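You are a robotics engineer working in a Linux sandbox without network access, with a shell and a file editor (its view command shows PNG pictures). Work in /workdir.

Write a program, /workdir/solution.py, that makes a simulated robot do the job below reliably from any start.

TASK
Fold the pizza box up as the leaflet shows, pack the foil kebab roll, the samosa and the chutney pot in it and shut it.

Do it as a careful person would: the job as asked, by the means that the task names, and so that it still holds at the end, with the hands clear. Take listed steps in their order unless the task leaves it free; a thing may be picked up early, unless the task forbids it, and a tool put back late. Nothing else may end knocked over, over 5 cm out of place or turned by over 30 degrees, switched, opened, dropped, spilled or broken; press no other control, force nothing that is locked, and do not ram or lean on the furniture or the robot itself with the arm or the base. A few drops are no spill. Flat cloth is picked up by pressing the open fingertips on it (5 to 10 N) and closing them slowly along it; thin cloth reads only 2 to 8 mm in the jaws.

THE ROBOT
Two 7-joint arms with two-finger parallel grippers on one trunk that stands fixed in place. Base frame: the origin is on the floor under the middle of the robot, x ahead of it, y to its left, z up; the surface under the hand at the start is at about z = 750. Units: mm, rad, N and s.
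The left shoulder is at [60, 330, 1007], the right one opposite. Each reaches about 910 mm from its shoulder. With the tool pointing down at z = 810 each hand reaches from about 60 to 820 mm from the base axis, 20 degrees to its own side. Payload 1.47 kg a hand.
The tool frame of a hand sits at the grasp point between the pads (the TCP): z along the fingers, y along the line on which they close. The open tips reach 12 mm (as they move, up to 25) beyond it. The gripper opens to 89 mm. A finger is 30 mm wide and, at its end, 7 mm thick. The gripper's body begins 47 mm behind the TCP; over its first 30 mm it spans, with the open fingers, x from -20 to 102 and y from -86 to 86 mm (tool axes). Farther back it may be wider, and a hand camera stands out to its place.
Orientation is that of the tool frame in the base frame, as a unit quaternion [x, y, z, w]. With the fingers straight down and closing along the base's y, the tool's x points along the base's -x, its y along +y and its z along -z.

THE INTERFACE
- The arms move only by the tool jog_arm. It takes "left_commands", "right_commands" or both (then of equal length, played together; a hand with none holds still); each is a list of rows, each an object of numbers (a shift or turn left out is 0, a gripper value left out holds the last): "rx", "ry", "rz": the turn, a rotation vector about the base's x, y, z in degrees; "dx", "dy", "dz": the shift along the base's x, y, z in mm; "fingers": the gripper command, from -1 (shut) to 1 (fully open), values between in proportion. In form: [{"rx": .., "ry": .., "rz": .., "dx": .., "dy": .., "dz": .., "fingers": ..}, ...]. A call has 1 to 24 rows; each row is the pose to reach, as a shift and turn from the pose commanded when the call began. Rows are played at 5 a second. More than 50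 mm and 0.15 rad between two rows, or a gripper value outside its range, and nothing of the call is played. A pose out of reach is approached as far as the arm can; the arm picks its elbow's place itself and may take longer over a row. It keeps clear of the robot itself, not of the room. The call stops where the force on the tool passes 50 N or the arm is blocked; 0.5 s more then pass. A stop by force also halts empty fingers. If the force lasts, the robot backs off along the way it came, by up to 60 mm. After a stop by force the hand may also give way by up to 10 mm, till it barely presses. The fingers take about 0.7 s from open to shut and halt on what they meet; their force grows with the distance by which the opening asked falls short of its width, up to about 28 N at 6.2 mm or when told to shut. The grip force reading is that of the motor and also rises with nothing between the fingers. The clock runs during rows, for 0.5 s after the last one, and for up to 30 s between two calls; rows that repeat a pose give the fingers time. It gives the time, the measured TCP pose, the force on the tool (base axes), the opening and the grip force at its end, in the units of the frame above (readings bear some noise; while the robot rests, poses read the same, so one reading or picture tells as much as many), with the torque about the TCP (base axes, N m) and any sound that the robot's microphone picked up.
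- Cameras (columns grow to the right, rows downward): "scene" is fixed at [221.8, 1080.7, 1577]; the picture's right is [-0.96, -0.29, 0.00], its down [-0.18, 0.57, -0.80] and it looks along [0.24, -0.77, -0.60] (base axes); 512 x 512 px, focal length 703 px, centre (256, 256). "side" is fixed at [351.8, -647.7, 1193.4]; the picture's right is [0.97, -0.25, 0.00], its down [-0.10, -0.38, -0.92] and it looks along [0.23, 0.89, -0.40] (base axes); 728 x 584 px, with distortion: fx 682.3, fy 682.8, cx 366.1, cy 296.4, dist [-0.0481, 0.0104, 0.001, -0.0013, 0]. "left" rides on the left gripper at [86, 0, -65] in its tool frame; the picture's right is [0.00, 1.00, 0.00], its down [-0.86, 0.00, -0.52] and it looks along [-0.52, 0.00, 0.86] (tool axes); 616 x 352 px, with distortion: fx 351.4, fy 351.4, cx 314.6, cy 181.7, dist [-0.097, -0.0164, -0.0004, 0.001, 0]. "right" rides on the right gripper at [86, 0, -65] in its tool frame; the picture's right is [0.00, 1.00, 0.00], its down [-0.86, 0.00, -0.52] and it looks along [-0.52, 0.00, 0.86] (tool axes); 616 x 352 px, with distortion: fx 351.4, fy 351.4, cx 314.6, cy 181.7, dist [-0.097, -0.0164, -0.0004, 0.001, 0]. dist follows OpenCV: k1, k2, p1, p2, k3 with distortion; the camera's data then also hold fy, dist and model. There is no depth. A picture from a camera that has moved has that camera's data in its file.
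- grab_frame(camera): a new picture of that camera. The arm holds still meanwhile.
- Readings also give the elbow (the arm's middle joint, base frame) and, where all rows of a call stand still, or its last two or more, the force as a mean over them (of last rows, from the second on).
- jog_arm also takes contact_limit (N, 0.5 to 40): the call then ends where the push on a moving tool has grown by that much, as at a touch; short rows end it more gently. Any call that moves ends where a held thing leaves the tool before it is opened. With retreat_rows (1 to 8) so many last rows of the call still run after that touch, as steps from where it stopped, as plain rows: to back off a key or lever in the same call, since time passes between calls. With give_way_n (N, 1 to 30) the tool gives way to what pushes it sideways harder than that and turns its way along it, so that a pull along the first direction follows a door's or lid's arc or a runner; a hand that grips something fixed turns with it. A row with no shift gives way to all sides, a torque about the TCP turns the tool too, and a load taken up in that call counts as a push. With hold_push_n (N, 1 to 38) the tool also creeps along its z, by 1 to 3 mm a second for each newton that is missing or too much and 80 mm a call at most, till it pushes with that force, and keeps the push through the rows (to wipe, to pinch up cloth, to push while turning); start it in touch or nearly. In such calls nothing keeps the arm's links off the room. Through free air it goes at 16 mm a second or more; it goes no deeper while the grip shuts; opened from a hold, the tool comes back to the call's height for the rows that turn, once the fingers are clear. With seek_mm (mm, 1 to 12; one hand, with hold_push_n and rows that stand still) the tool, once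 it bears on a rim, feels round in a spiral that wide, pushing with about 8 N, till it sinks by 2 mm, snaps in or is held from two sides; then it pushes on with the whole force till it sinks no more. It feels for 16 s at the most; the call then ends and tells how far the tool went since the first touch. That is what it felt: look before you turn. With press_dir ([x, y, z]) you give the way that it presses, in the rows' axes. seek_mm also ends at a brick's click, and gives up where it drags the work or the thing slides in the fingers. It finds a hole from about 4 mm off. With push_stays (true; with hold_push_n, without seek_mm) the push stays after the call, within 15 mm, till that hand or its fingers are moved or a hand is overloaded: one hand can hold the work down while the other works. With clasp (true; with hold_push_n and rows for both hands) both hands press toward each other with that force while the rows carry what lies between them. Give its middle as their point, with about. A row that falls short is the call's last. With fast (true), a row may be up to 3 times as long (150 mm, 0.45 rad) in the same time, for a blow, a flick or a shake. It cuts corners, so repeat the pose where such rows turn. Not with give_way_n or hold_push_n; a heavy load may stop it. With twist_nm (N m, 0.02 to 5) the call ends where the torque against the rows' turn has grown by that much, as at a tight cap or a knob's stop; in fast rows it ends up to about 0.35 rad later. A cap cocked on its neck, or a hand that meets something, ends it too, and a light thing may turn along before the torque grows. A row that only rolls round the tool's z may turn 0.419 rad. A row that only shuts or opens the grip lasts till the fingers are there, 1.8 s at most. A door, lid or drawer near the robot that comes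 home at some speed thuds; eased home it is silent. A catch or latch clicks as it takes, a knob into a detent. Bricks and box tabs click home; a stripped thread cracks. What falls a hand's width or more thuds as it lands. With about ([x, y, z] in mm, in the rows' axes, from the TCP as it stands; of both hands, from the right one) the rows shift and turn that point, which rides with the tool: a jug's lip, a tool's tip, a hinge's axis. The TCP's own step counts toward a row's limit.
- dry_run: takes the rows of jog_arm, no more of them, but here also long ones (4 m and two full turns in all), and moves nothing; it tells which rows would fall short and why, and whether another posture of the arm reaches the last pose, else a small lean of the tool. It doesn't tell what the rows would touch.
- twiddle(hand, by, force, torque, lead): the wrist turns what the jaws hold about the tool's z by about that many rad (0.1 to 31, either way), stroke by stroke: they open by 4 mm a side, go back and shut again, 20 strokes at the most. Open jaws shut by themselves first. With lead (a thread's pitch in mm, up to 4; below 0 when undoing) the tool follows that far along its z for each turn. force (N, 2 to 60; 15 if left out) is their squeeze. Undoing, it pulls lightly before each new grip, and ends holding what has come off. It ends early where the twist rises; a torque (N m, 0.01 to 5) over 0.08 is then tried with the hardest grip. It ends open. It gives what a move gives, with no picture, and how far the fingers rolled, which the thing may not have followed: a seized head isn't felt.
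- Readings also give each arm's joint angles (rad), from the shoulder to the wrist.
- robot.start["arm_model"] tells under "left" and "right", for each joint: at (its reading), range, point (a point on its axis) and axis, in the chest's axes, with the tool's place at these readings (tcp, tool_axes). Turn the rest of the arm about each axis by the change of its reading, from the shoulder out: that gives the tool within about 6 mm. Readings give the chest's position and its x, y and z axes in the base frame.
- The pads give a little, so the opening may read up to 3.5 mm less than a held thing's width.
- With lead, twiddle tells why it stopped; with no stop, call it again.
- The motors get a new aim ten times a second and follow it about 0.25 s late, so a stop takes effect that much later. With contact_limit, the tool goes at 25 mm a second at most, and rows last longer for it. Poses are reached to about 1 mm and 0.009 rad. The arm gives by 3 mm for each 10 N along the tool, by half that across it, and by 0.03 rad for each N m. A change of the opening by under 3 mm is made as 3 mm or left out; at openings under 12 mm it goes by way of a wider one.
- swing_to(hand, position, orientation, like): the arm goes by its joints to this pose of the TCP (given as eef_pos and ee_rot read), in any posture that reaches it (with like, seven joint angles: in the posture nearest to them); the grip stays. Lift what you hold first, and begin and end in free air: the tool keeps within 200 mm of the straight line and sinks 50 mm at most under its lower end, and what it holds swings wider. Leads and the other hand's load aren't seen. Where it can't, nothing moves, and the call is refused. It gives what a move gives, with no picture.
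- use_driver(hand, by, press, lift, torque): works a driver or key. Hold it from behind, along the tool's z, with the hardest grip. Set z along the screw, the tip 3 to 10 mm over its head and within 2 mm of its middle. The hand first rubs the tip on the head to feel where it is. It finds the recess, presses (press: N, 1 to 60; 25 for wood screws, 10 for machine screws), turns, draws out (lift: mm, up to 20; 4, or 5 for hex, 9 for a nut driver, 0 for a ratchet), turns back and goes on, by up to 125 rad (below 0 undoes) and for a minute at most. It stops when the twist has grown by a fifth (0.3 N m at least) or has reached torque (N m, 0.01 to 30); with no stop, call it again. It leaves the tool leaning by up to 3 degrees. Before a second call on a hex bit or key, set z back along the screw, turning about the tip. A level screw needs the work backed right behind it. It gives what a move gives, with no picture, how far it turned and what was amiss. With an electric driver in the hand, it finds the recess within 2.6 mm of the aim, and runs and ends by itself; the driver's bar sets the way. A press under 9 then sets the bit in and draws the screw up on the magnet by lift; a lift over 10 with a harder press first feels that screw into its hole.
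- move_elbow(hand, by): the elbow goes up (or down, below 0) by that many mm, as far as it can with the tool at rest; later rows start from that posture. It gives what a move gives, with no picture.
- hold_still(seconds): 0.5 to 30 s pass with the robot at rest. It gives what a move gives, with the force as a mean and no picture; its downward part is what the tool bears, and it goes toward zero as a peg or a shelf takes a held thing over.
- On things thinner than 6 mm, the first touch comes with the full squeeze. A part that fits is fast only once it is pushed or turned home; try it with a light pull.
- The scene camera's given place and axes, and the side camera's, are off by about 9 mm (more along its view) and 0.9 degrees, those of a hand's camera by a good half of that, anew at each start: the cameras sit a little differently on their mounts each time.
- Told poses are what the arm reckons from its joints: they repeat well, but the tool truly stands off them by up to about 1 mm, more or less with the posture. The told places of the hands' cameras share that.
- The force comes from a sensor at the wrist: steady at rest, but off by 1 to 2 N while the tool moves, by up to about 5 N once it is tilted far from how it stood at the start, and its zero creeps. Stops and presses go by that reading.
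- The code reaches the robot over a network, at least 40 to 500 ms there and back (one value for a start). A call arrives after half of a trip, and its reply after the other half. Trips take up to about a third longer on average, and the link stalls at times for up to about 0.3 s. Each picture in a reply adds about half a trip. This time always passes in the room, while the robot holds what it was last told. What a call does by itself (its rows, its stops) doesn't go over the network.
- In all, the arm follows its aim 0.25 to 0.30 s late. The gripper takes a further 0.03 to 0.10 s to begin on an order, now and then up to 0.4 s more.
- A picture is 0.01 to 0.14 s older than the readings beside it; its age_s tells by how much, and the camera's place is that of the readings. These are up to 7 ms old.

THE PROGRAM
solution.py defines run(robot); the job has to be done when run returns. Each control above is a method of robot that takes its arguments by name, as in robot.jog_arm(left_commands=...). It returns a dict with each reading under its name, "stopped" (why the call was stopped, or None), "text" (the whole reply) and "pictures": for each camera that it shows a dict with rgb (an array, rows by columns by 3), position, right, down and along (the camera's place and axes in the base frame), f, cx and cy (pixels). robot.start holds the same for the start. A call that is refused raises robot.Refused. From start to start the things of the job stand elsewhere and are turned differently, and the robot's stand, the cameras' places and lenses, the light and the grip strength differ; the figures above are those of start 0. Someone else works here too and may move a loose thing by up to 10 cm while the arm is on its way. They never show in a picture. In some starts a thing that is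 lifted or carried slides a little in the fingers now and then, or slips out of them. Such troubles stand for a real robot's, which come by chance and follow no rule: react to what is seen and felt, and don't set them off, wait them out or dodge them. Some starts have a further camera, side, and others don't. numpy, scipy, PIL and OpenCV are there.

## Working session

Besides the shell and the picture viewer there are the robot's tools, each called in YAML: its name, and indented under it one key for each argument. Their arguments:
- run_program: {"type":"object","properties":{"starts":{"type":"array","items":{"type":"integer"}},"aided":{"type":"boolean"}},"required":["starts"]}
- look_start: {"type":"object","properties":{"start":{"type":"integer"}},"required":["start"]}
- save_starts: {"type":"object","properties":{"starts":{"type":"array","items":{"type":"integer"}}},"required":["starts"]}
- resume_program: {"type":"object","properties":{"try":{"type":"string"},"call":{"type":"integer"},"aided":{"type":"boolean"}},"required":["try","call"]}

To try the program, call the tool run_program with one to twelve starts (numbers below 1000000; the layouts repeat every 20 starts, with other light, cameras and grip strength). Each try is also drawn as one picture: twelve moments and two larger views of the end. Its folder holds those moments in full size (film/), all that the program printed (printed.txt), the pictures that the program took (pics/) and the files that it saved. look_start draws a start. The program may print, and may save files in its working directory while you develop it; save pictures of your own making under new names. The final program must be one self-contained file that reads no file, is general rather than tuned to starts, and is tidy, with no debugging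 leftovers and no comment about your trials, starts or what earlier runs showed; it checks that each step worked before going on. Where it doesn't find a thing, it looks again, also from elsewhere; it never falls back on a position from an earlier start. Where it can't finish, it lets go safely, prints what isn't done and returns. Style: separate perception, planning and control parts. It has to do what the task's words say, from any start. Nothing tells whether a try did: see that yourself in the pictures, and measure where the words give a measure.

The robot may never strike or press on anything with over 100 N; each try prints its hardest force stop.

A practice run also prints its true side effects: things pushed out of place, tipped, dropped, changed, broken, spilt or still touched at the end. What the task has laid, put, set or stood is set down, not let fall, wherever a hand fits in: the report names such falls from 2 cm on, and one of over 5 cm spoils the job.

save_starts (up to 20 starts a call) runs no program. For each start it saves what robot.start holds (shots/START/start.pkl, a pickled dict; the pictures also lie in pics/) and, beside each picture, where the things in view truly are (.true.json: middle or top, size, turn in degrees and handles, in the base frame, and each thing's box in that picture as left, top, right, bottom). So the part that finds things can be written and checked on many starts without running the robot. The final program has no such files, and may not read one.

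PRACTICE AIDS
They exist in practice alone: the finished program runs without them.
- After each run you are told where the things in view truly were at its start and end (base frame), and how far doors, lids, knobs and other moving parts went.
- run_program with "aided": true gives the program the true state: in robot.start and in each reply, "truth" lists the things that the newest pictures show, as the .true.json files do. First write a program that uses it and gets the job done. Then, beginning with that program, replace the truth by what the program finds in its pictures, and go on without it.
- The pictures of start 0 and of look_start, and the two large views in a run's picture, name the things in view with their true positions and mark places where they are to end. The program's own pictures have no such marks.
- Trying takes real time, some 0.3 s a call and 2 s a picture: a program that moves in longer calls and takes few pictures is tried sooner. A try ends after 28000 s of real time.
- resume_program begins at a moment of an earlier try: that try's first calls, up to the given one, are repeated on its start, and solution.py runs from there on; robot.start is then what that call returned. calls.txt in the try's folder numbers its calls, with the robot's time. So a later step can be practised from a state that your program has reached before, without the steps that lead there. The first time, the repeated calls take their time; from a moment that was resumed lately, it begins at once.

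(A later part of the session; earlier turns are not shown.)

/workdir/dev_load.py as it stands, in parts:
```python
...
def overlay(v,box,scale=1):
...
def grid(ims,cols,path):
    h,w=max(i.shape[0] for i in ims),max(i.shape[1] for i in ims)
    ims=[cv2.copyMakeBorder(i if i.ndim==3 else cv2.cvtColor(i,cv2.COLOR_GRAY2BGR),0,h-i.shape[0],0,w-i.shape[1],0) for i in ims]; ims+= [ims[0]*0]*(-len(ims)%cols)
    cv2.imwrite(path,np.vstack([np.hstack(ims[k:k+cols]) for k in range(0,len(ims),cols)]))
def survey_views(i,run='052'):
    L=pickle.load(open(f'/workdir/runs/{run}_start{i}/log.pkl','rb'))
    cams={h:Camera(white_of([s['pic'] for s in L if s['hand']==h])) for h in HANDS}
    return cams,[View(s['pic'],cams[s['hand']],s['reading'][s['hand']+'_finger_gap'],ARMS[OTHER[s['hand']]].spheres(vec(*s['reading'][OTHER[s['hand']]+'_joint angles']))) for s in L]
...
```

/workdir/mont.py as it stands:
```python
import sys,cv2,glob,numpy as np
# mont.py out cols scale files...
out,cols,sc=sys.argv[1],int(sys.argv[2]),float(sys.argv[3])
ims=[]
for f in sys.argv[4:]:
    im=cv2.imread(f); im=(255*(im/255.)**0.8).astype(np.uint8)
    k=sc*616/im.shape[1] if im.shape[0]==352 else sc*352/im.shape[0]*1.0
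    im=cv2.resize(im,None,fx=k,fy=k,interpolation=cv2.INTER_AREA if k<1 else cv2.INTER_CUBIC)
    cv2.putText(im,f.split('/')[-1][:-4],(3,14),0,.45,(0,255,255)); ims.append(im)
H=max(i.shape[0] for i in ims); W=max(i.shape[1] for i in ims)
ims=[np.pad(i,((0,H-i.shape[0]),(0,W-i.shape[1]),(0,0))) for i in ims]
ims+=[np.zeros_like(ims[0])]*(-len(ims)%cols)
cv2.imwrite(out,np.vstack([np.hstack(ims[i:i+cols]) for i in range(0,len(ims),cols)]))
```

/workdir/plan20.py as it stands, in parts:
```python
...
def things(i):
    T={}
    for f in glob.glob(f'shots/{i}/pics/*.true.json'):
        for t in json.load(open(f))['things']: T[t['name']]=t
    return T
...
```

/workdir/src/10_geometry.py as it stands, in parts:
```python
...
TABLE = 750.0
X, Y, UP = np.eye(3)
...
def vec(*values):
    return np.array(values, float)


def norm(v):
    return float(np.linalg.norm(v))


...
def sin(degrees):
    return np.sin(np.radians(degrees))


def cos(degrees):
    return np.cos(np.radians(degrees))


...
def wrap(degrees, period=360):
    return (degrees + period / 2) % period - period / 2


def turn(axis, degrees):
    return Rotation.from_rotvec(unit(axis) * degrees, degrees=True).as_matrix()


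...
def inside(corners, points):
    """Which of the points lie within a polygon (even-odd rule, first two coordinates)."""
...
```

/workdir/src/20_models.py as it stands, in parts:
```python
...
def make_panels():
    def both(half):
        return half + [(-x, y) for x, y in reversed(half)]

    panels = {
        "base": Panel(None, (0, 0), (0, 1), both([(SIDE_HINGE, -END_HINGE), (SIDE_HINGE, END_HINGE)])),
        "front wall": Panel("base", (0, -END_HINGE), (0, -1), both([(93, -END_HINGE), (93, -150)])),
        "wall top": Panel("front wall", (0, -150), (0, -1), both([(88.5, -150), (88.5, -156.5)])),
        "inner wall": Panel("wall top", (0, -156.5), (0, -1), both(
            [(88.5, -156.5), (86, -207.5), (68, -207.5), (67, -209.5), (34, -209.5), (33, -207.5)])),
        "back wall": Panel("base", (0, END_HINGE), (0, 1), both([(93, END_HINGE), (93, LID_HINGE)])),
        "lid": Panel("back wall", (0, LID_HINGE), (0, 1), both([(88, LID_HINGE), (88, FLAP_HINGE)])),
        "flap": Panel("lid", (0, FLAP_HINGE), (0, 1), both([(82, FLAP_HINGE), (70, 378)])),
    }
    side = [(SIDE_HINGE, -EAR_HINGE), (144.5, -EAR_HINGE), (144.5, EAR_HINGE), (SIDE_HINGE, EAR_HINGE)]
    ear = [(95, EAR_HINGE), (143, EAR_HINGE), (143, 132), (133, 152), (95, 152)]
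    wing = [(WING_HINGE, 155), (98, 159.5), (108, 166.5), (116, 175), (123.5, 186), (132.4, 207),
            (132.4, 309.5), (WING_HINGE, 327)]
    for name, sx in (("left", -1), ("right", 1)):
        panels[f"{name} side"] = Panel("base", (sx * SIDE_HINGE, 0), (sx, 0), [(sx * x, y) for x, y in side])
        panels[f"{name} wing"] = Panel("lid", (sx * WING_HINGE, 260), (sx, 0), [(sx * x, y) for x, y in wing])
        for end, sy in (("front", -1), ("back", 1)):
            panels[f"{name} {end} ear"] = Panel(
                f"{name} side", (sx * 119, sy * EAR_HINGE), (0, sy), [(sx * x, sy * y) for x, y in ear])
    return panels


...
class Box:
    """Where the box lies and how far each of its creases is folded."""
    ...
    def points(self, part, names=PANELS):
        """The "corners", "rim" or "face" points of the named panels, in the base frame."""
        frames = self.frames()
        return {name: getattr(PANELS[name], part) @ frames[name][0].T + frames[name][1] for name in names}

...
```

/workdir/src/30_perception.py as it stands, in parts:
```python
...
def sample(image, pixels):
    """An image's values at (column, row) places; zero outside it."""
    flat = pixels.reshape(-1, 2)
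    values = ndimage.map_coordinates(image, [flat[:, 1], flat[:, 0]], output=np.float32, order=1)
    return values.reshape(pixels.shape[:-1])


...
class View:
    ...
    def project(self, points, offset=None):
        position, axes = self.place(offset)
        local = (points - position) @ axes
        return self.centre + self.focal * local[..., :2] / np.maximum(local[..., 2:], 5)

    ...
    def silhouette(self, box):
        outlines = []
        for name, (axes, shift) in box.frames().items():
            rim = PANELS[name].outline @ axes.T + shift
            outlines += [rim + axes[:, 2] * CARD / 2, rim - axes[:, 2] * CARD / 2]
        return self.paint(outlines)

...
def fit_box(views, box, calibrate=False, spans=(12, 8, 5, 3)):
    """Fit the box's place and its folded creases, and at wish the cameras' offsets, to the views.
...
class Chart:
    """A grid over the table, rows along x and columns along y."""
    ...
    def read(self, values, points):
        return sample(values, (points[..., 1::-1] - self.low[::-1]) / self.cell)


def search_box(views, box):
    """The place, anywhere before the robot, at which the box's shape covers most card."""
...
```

View /workdir/v/a.png

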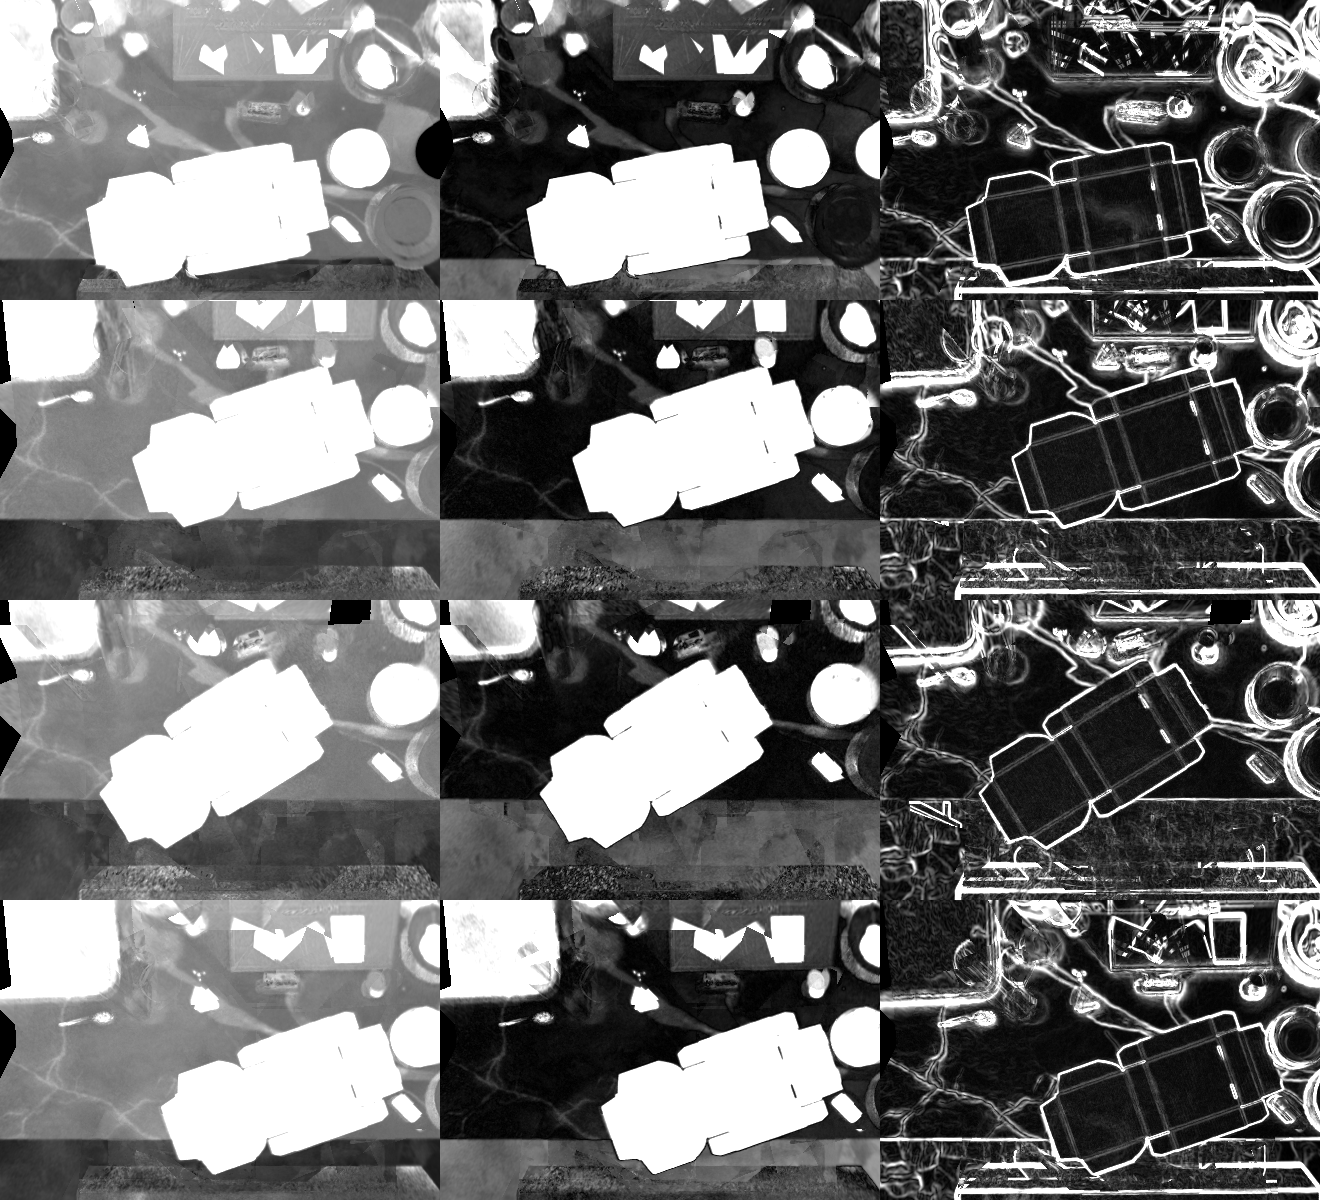

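```bash
cd /workdir && python3 - <<'E'
p='/workdir/src/20_models.py'; s=open(p).read()
s=s.replace('''(108, 166.5), (116, 175), (123.5, 186), (132.4, 207)''','''(107.5, 167), (115.2, 175.5), (122.5, 186.5), (132.4, 207)''')
open(p,'w').write(s)
E
cat > t.py <<'E'
from dev_load import *
from plan20 import things
import warnings; warnings.simplefilter('ignore')
ims=[]
for i in (1,7,9,14,18,5):
    cams,V=survey_views(i); b,q=fit_box(V,search_box(V,Box()),True,(16,12,8,5,3,3))
    ch=Chart((250,-450),(900,650),2.5)
    def hp(v): return cv2.GaussianBlur(v.light,(0,0),1.0)-cv2.GaussianBlur(v.light,(0,0),4)
    H=[np.float32(hp(v)) for v in V]
    S=np.array([np.where(ch.of(v,v.seen)>.99,ch.of(v,h),np.nan) for v,h in zip(V,H)]); cons=np.nanmedian(S,0)
    F=[]
    for v,h in zip(V,H):
        nb=cv2.dilate(v.silhouette(b),np.ones((11,11)))==0
        ok=cv2.erode(v.seen,np.ones((9,9)))
        F.append((np.float32(cv2.dilate(np.abs(h)*nb*ok,np.ones((5,5)))),np.float32((np.hypot(*v.colour.transpose(2,0,1))>.22)*nb),ok))
    dis=np.nanmedian(np.abs(S-cons),0)
    hm=np.zeros(ch.shape); hm2=np.zeros(ch.shape)
    for z in range(0,125,8):
        seen=np.array([ch.of(v,f[2],z)>.99 for v,f in zip(V,F)])
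        e=np.array([np.maximum(ch.of(v,f[0],z),ch.of(v,f[1],z)) for v,f in zip(V,F)])
        n=seen.sum(0); k=((e>.07)*seen).sum(0)
        hm[(n>=2)&(k>=np.maximum(2,.74*n))]=z+8
    ims+=[np.uint8(np.nan_to_num(np.clip(cv2.GaussianBlur(np.nan_to_num(dis),(0,0),3)*8000,0,255))),cv2.applyColorMap(np.uint8(hm*2),cv2.COLORMAP_TURBO)]
grid([i[::-1,::-1].copy() for i in ims],4,'v/a.png')
E
python3 t.py
```

```text
(no output)
```

View /workdir/v/a.png

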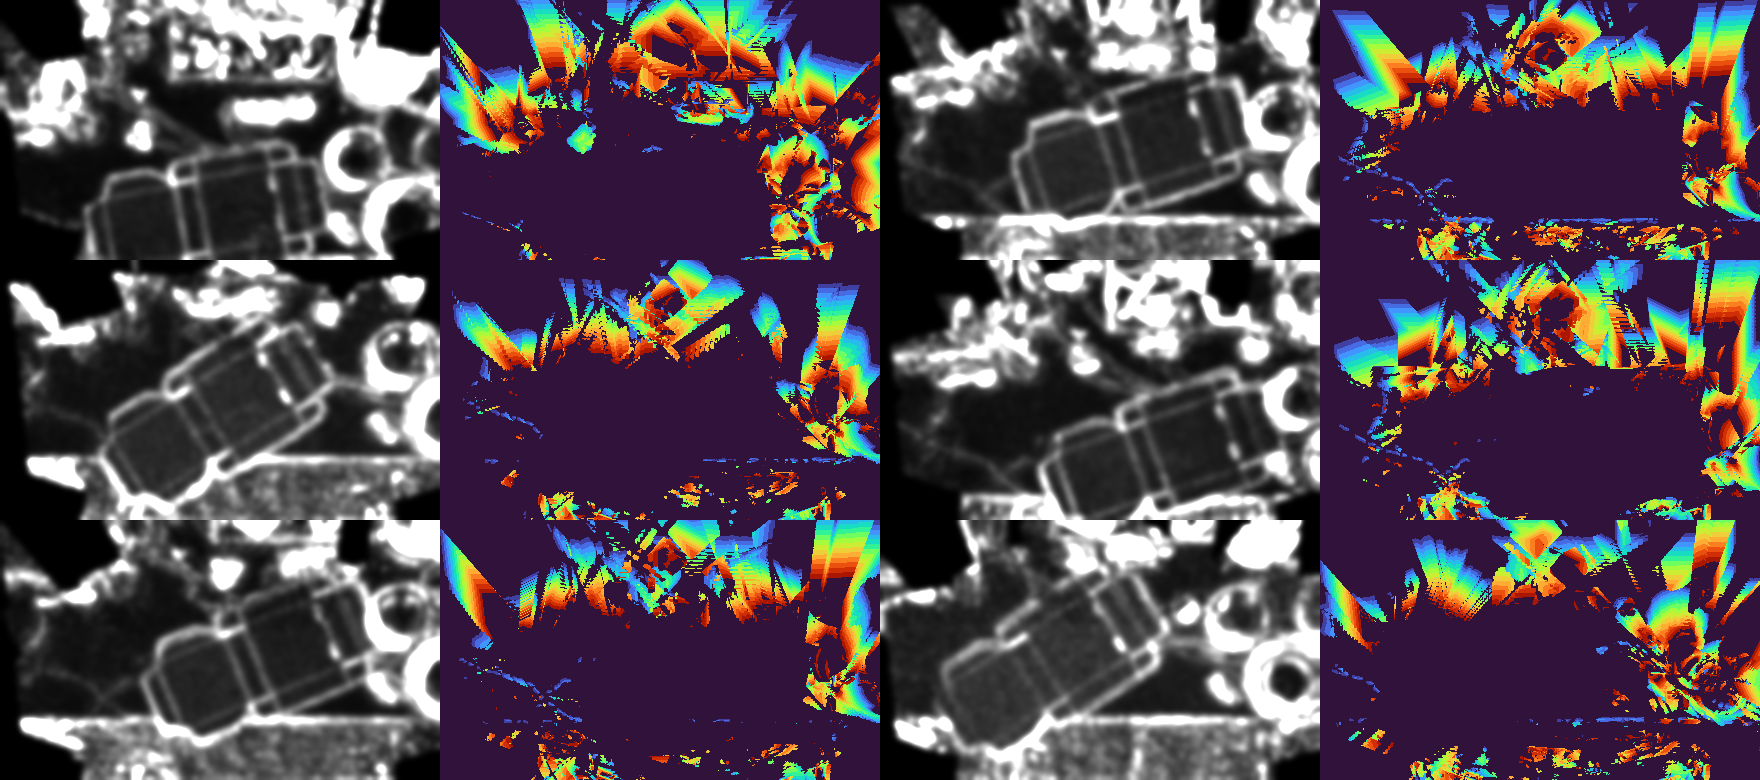

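```bash
cd /workdir && cat > t.py <<'E'
from dev_load import *
from plan20 import things
ims=[]
for i in (1,7,9,14,18,5,2,11):
    cams,V=survey_views(i); b,q=fit_box(V,search_box(V,Box()),True,(16,12,8,5,3,3)); T=things(i)
    for n in ('samosa','chutney pot','foil kebab roll'):
        c=vec(*T[n]['centre']); o=[]
        for v in V:
            P=c+np.array([(x,y,8) for x in (-8,-4,0,4,8) for y in (-8,-4,0,4,8)]); px=v.project(P)
            if sample(v.seen,px).min()<.99: continue
            hp=np.abs(v.light-cv2.GaussianBlur(v.light,(0,0),2.5))
            o.append('(%.2f,%.2f,%.2f,%.2f)'%(np.median(sample(v.colour[...,0].copy(),px)),np.median(sample(v.colour[...,1].copy(),px)),np.median(sample(v.light,px))-np.median(v.light[(v.card<.1)&(v.seen>0)]),sample(hp,px).mean()))
        print(i,n[:4],*o[:6])
E
python3 t.py; ls runs/049_start0/pics | grep png; python3 mont.py v/b.png 3 0.8 $(ls runs/049_start0/pics/*_left.png runs/049_start0/pics/*_right.png| grep -v 000_ | head -12)
```

```text
1 samo (1.08,0.44,-0.57,0.04) (0.97,0.36,-0.40,0.05) (1.03,0.44,-0.44,0.04) (1.09,0.43,-0.56,0.03) (1.05,0.42,-0.30,0.03)
1 chut (0.05,0.20,0.14,0.00) (0.04,0.18,0.39,0.00)
1 foil (0.06,0.01,-0.06,0.13) (0.04,0.02,-0.23,0.11) (0.07,0.02,-0.25,0.14) (-0.14,-0.00,0.46,0.07) (-0.01,0.01,-0.12,0.10) (0.03,0.01,0.02,0.13)
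7 samo (1.03,0.38,-0.30,0.03) (0.88,0.28,-0.15,0.04) (1.23,0.54,-0.17,0.03)
7 chut (0.07,0.23,-0.12,0.01) (0.07,0.23,0.51,0.00)
7 foil (0.08,0.02,-0.19,0.13) (0.01,0.00,0.22,0.11) (0.03,0.01,0.14,0.17)
9 samo (1.02,0.40,-0.52,0.03) (1.01,0.40,-0.36,0.02) (1.10,0.46,-0.41,0.04)
9 chut (0.08,0.22,-0.05,0.02) (0.07,0.21,0.18,0.01)
9 foil (0.13,0.04,-0.42,0.13) (0.10,0.04,-0.12,0.06) (0.01,-0.01,0.06,0.17)
14 samo (0.99,0.39,-0.34,0.04) (1.04,0.43,-0.54,0.04) (1.03,0.41,-0.23,0.03) (1.05,0.46,0.17,0.04)
14 chut (0.01,0.17,0.30,0.01) (0.06,0.23,0.14,0.01) (0.01,0.17,0.28,0.07) (0.06,0.22,0.19,0.01) (0.05,0.21,0.81,0.00)
14 foil (0.11,0.03,-0.28,0.08) (0.03,0.02,0.42,0.07)
18 samo (1.06,0.42,-0.39,0.05) (0.98,0.38,-0.25,0.05) (0.99,0.35,-0.10,0.05)
18 chut (0.08,0.22,-0.01,0.01)
18 foil (0.10,0.03,-0.50,0.06) (0.10,0.03,-0.04,0.05) (0.01,-0.01,0.38,0.10)
5 samo (1.03,0.39,-0.53,0.03) (0.96,0.36,-0.12,0.04) (1.09,0.42,-0.44,0.03)
5 chut (0.04,0.22,0.11,0.05) (0.06,0.23,0.18,0.01) (0.05,0.22,0.23,0.01)
5 foil (0.07,0.03,0.15,0.08) (0.02,0.01,0.06,0.10)
2 samo (1.05,0.40,-0.45,0.03) (1.17,0.50,-0.69,0.02) (1.03,0.39,-0.35,0.03) (1.12,0.47,-0.31,0.03)
2 chut (0.09,0.23,-0.07,0.01) (0.07,0.20,0.32,0.01)
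2 foil (0.07,0.02,-0.32,0.11) (0.04,0.01,0.18,0.08) (0.04,0.01,0.13,0.10)
11 samo (0.96,0.34,-0.45,0.04) (1.01,0.40,0.07,0.03)
11 chut (0.05,0.20,0.10,0.01) (0.06,0.21,0.02,0.01) (0.05,0.20,0.10,0.01) (0.01,0.14,0.27,0.00) (0.06,0.20,0.07,0.00) (0.06,0.19,0.29,0.01)
11 foil (0.03,0.00,-0.21,0.12) (0.08,0.03,0.42,0.08) (0.06,-0.01,-0.09,0.10)
358_side.png
359_scene.png
366_left.png
368_left.png
371_left.png
379_left.png
384_left.png
387_left.png
389_left.png
392_left.png
399_left.png
405_left.png
409_right.png
411_right.png
414_right.png
421_right.png
427_right.png
429_scene.png
431_side.png
```

View /workdir/v/b.png

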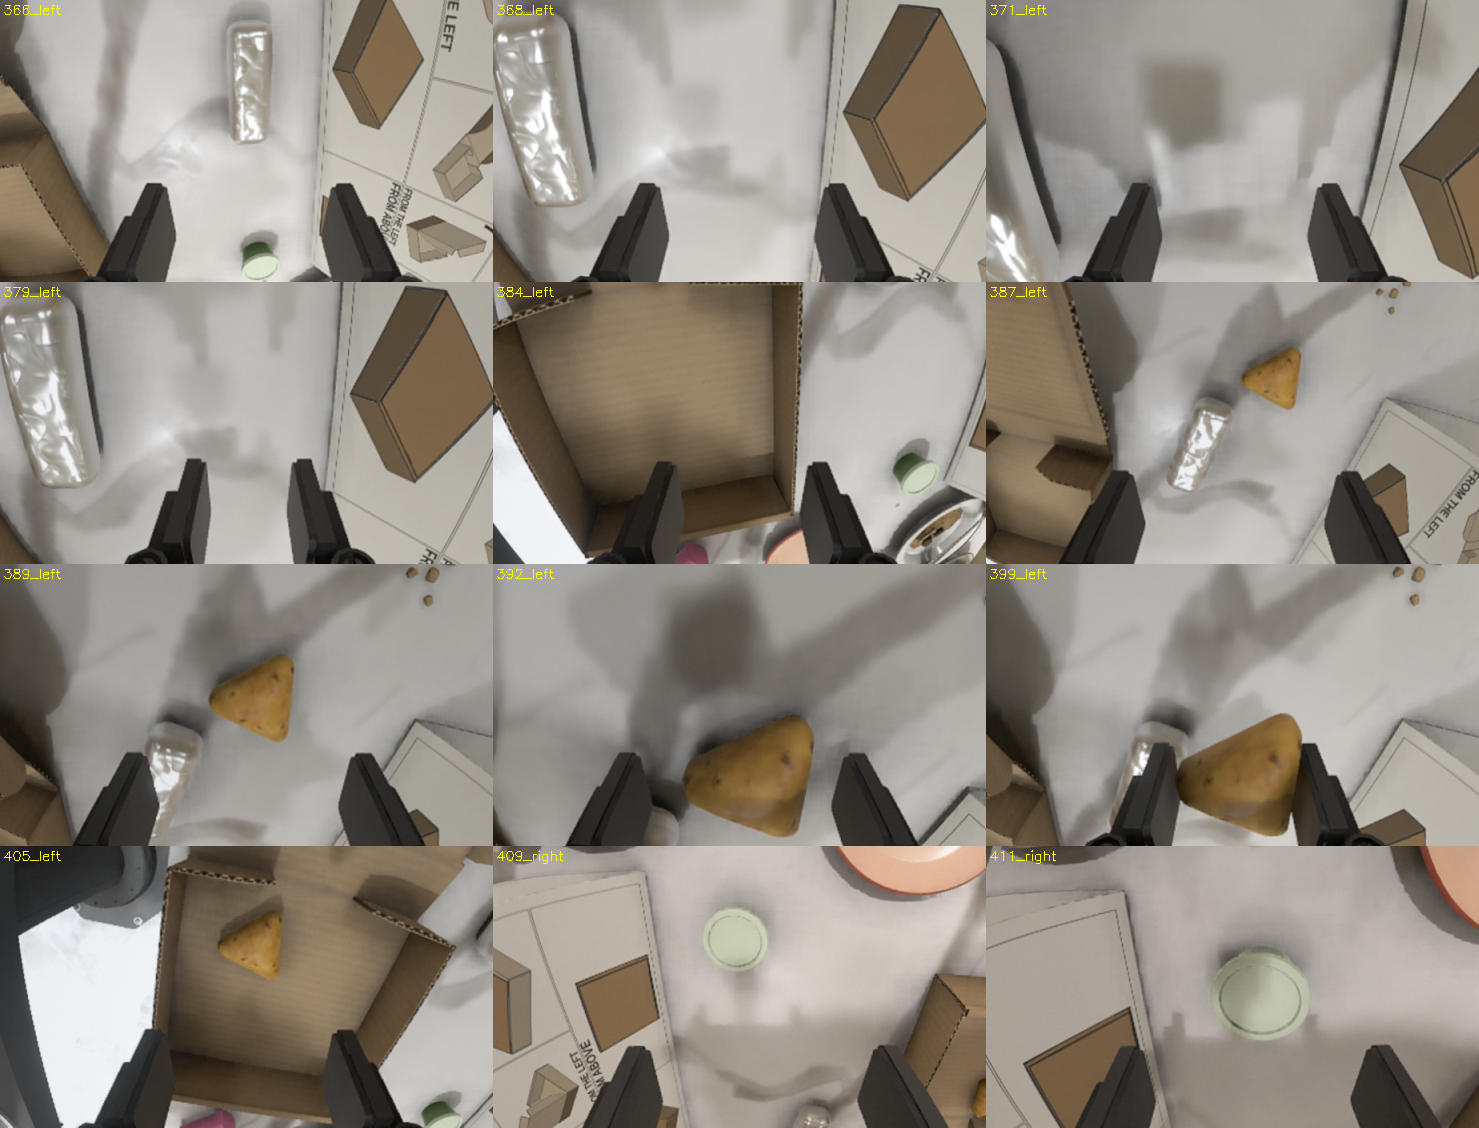

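```bash
cd /workdir && cat > src/35_table.py <<'E'

def median_of(layers):
    """The median over charts of several views, in which NaN stands for unseen."""
    return np.ma.median(np.ma.masked_invalid(layers), axis=0).filled(0)


def ramp(values, low, high):
    return np.clip((values - low) / (high - low), 0, 1)


def detail(image, fine, coarse):
    return cv2.GaussianBlur(image, (0, 0), fine) - cv2.GaussianBlur(image, (0, 0), coarse)


class Table:
    """Where the table ends toward the robot, and where things stand on it."""

    def __init__(self, views, box, foods):
        self.chart = chart = Chart((150, -600), (950, 800), 2.5)
        clear = [view.seen * (cv2.dilate(view.silhouette(box), np.ones((13, 13))) == 0) for view in views]
        unseen = np.where([chart.of(view, mask) > 0.99 for view, mask in zip(views, clear)], 0, np.nan)

        def layers(images):
            return np.array([chart.of(view, np.float32(image)) for view, image in zip(views, images)]) + unseen

        warm, green = (median_of(layers([view.colour[..., k] for view in views])) for k in (0, 1))
        tint = cv2.GaussianBlur(np.hypot(warm, green), (0, 0), 1)
        self.edge = self.near_edge(np.where(np.isnan(unseen).all(0), 0, np.where(tint < 0.05, 1, -1)))
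        # What stands up from the table lies elsewhere on its plane in each view; its veins do not.
        patterns = layers([detail(view.light, 1, 4) for view in views])
        parallax = cv2.GaussianBlur(median_of(np.abs(patterns - median_of(patterns))), (0, 0), 2.5)
        taken = ((tint > 0.22) | (parallax > 0.016)) & (chart.xy[..., 0] > self.edge + 20)
        taken = ndimage.binary_opening(taken, iterations=2)
        for food in foods:
            taken &= np.linalg.norm(chart.xy[..., None, :] - food.spine()[:, :2], axis=-1).min(-1) > 55
        self.to_clutter = np.float32(ndimage.distance_transform_edt(~taken) * chart.cell)
        for food in foods:
            taken |= inside(food.outline(), chart.xy)
        self.to_things = np.float32(ndimage.distance_transform_edt(~taken) * chart.cell)

    def near_edge(self, bare):
        """The x at which bare table sets in."""
        share = bare.sum(1) / np.maximum(np.abs(bare).sum(1), 40)
        rise = ndimage.correlate1d(share, np.r_[-np.ones(10), np.ones(10)], mode="nearest")
        return float(self.chart.xy[rise[:len(rise) // 2].argmax(), 0, 0])


def foil_look(chart, view, height):
    light = chart.of(view, view.light, height)
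    crinkle = cv2.GaussianBlur(np.abs(detail(light, 1 / chart.cell, 4 / chart.cell)), (0, 0), 2.5 / chart.cell)
    tint = np.linalg.norm(cv2.GaussianBlur(chart.of(view, view.colour, height), (0, 0), 2 / chart.cell), axis=2)
    return ramp(crinkle, 0.015, 0.05) * ramp(tint, 0.26, 0.16)


def pastry_look(chart, view, height):
    warm, green = chart.of(view, view.colour, height).transpose(2, 0, 1)
    return ramp(warm, 0.66, 0.84) * ramp(green, 0.1, 0.2)


def pot_look(chart, view, height):
    warm, green = chart.of(view, view.colour, height).transpose(2, 0, 1)
    return ramp(green - 0.5 * np.abs(warm), 0.06, 0.13) * ramp(warm, -0.15, -0.05)


def rounded(corners, radius):
    """The outline of a polygon grown by a radius."""
    rim = np.array([(x + radius * cos(a), y + radius * sin(a)) for x, y in corners for a in range(0, 360, 15)])
    return np.c_[cv2.convexHull(np.float32(rim))[:, 0], np.zeros(len(cv2.convexHull(np.float32(rim))))]


@dataclass
class Kind:
    """A sort of food. It is gripped along its own y, where it has the given width."""
    name: str
    outline: np.ndarray
    width: float
    period: float       # the turn after which it looks the same
    look: object
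    look_height: float
    squeeze: float


FOOD_HEIGHT = 29.0
KINDS = (
    Kind("foil kebab roll", rounded([(-44, -9), (44, -9), (44, 9), (-44, 9)], 9), 36, 180, foil_look, 24, 2.0),
    Kind("samosa", rounded([(-22, -19), (22, -19), (0, 19)], 5.5), 49, 120, pastry_look, 14, 3.0),
    Kind("chutney pot", rounded([(0, 0)], 25.5), 51, 15, pot_look, 26, 6.0),
)


@dataclass
class Food:
    kind: Kind
    centre: np.ndarray
    yaw: float
    score: float = 1.0

    def outline(self):
        return self.centre + self.kind.outline @ turn(UP, self.yaw).T

    def spine(self):
        half = max(0, np.ptp(self.kind.outline[:, 0]) - self.kind.width) / 2
        return self.centre + np.outer([-half, 0, half], turn(UP, self.yaw)[:, 0])


def find_food(kind, views, low, high, cell):
    """The place between two corners that looks most like the food, with bare surroundings."""
    margin = 76
    chart = Chart(np.subtract(low, margin), np.add(high, margin), cell)
    seen = [chart.of(view, cv2.erode(view.seen, np.ones((5, 5))), kind.look_height) for view in views]
    look = sum(kind.look(chart, view, kind.look_height) * mask for view, mask in zip(views, seen))
    look = np.float32(look / np.maximum(sum(seen), 1))
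    reach = int(margin / cell) - 1
    best = Food(kind, vec(0, 0, TABLE), 0, -1)
    for yaw in np.arange(0, kind.period, 15 if kind.period <= 15 else 1.5 * cell):
        body = np.zeros((2 * reach + 1,) * 2, np.uint8)
        corners = (kind.outline @ turn(UP, yaw).T)[:, 1::-1] / cell + reach
        cv2.fillConvexPoly(body, np.int32(np.round(corners * 8)), 1, shift=3)
        away = ndimage.distance_transform_edt(body == 0) * cell
        ring = (away > 2) & (away < 14)
        score = cv2.matchTemplate(look, np.float32(body / body.sum() - ring / ring.sum()), cv2.TM_CCORR)
        if score.max() > best.score:
            row, column = np.unravel_index(score.argmax(), score.shape)
            best = Food(kind, vec(*chart.xy[row + reach, column + reach], TABLE), float(yaw), float(score.max()))
    return best

E
cat > t.py <<'E'
from dev_load import *
from plan20 import things
import time
ims=[]
for i in (1,7,9,14,18,5,2,11):
    cams,V=survey_views(i); b,q=fit_box(V,search_box(V,Box()),True,(16,12,8,5,3,3)); T=things(i); t0=time.time()
    F=[find_food(k,V,(300,-450),(880,550),3) for k in KINDS]; t1=time.time()
    tb=Table(V,b,F)
    print(i,tb.edge,*[(f.kind.name[:4],f.centre[:2]-T[f.kind.name]['centre'][:2],round(wrap(f.yaw-T[f.kind.name]['yaw'],f.kind.period)),round(f.score,2)) for f in F],round(t1-t0,1),round(time.time()-t1,1))
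    ch=Chart((150,-600),(950,800),2.5)
    seen=[ch.of(v,v.seen,24) for v in V]; L=sum(foil_look(ch,v,24)*m for v,m in zip(V,seen))/np.maximum(sum(seen),1)
    im=np.uint8(np.dstack([L*255,(tb.to_clutter==0)*160,(tb.to_things==0)*160])); 
    for p in b.points('rim').values():
        for q in p: cv2.circle(im,(int((q[1]+600)/2.5),int((q[0]-150)/2.5)),0,(255,255,255))
    ims.append(im[::-1,::-1].copy())
grid(ims,3,'v/a.png')
E
python3 t.py
```

```text
1 252.5 ('foil', array([1., 1.]), 2, 0.55) ('samo', array([ 1., -1.]), -2, 0.81) ('chut', array([0., 2.]), -2, 0.77) 0.2 0.6
7 350.0 ('foil', array([110., 418.]), 84, 0.46) ('samo', array([-3., 11.]), -4, 0.8) ('chut', array([ 2., -2.]), -7, 0.74) 0.2 0.6
9 400.0 ('foil', array([ 3., -2.]), 1, 0.52) ('samo', array([-2.,  1.]), -2, 0.78) ('chut', array([3., 0.]), 0, 0.77) 0.2 0.5
14 302.5 ('foil', array([-319., -367.]), -58, 0.48) ('samo', array([-3.,  2.]), 1, 0.79) ('chut', array([3., 1.]), 6, 0.73) 0.2 0.6
18 400.0 ('foil', array([-2., -2.]), -6, 0.4) ('samo', array([-8.,  8.]), -1, 0.76) ('chut', array([0., 0.]), 4, 0.76) 0.2 0.6
5 395.0 ('foil', array([-121.,  541.]), 6, 0.45) ('samo', array([-3.,  9.]), 0, 0.8) ('chut', array([ 0., -2.]), 5, 0.75) 0.2 0.6
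2 350.0 ('foil', array([ 3., -1.]), -2, 0.5) ('samo', array([ 2., 11.]), -2, 0.74) ('chut', array([ 1., -1.]), -7, 0.74) 0.2 0.5
11 250.0 ('foil', array([-1.,  0.]), 0, 0.58) ('samo', array([-9., -7.]), 4, 0.77) ('chut', array([0., 2.]), -5, 0.78) 0.2 0.6
```

View /workdir/v/a.png

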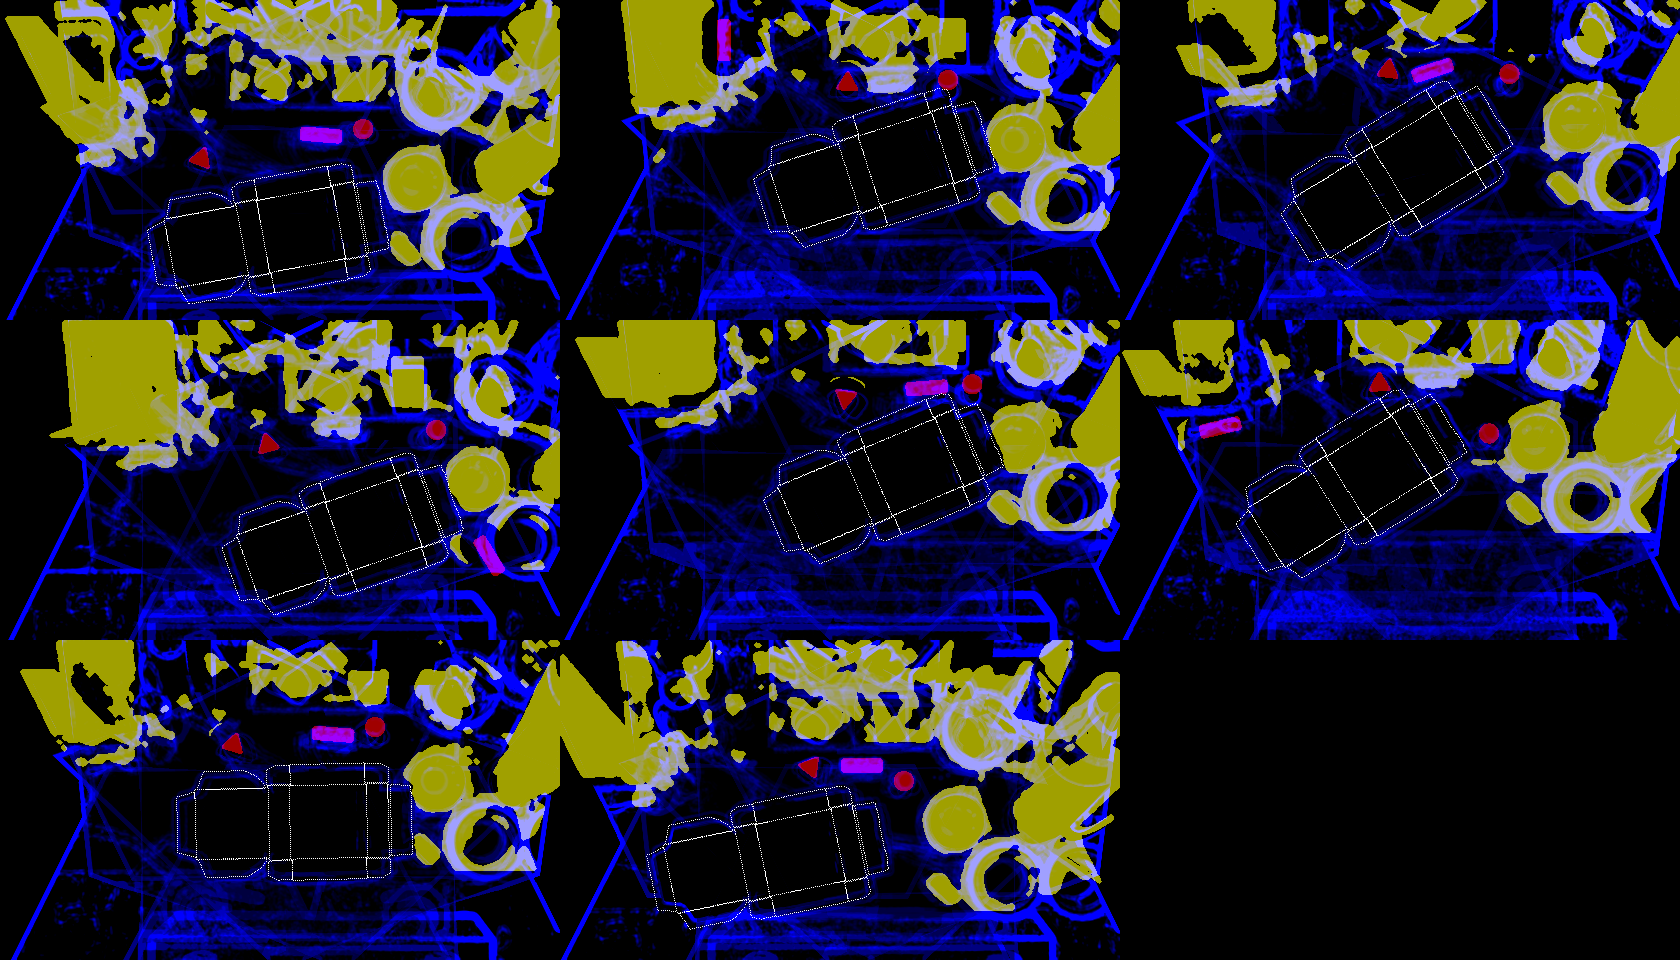

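```bash
cd /workdir && cat > t.py <<'E'
from dev_load import *
from plan20 import things
ims=[]
for i in (1,7,9,14,18,5,2,11):
    cams,V=survey_views(i); b,q=fit_box(V,search_box(V,Box()),True,(16,12,8,5,3,3)); T=things(i); c=vec(*T['foil kebab roll']['centre'][:2])
    ch=Chart(c-[55,90],c+[55,90],1)
    for v in V: ims.append(ch.of(v,overlay(v,None),24))
grid(ims,8,'v/a.png')
E
python3 t.py
```

```text
(no output)
```

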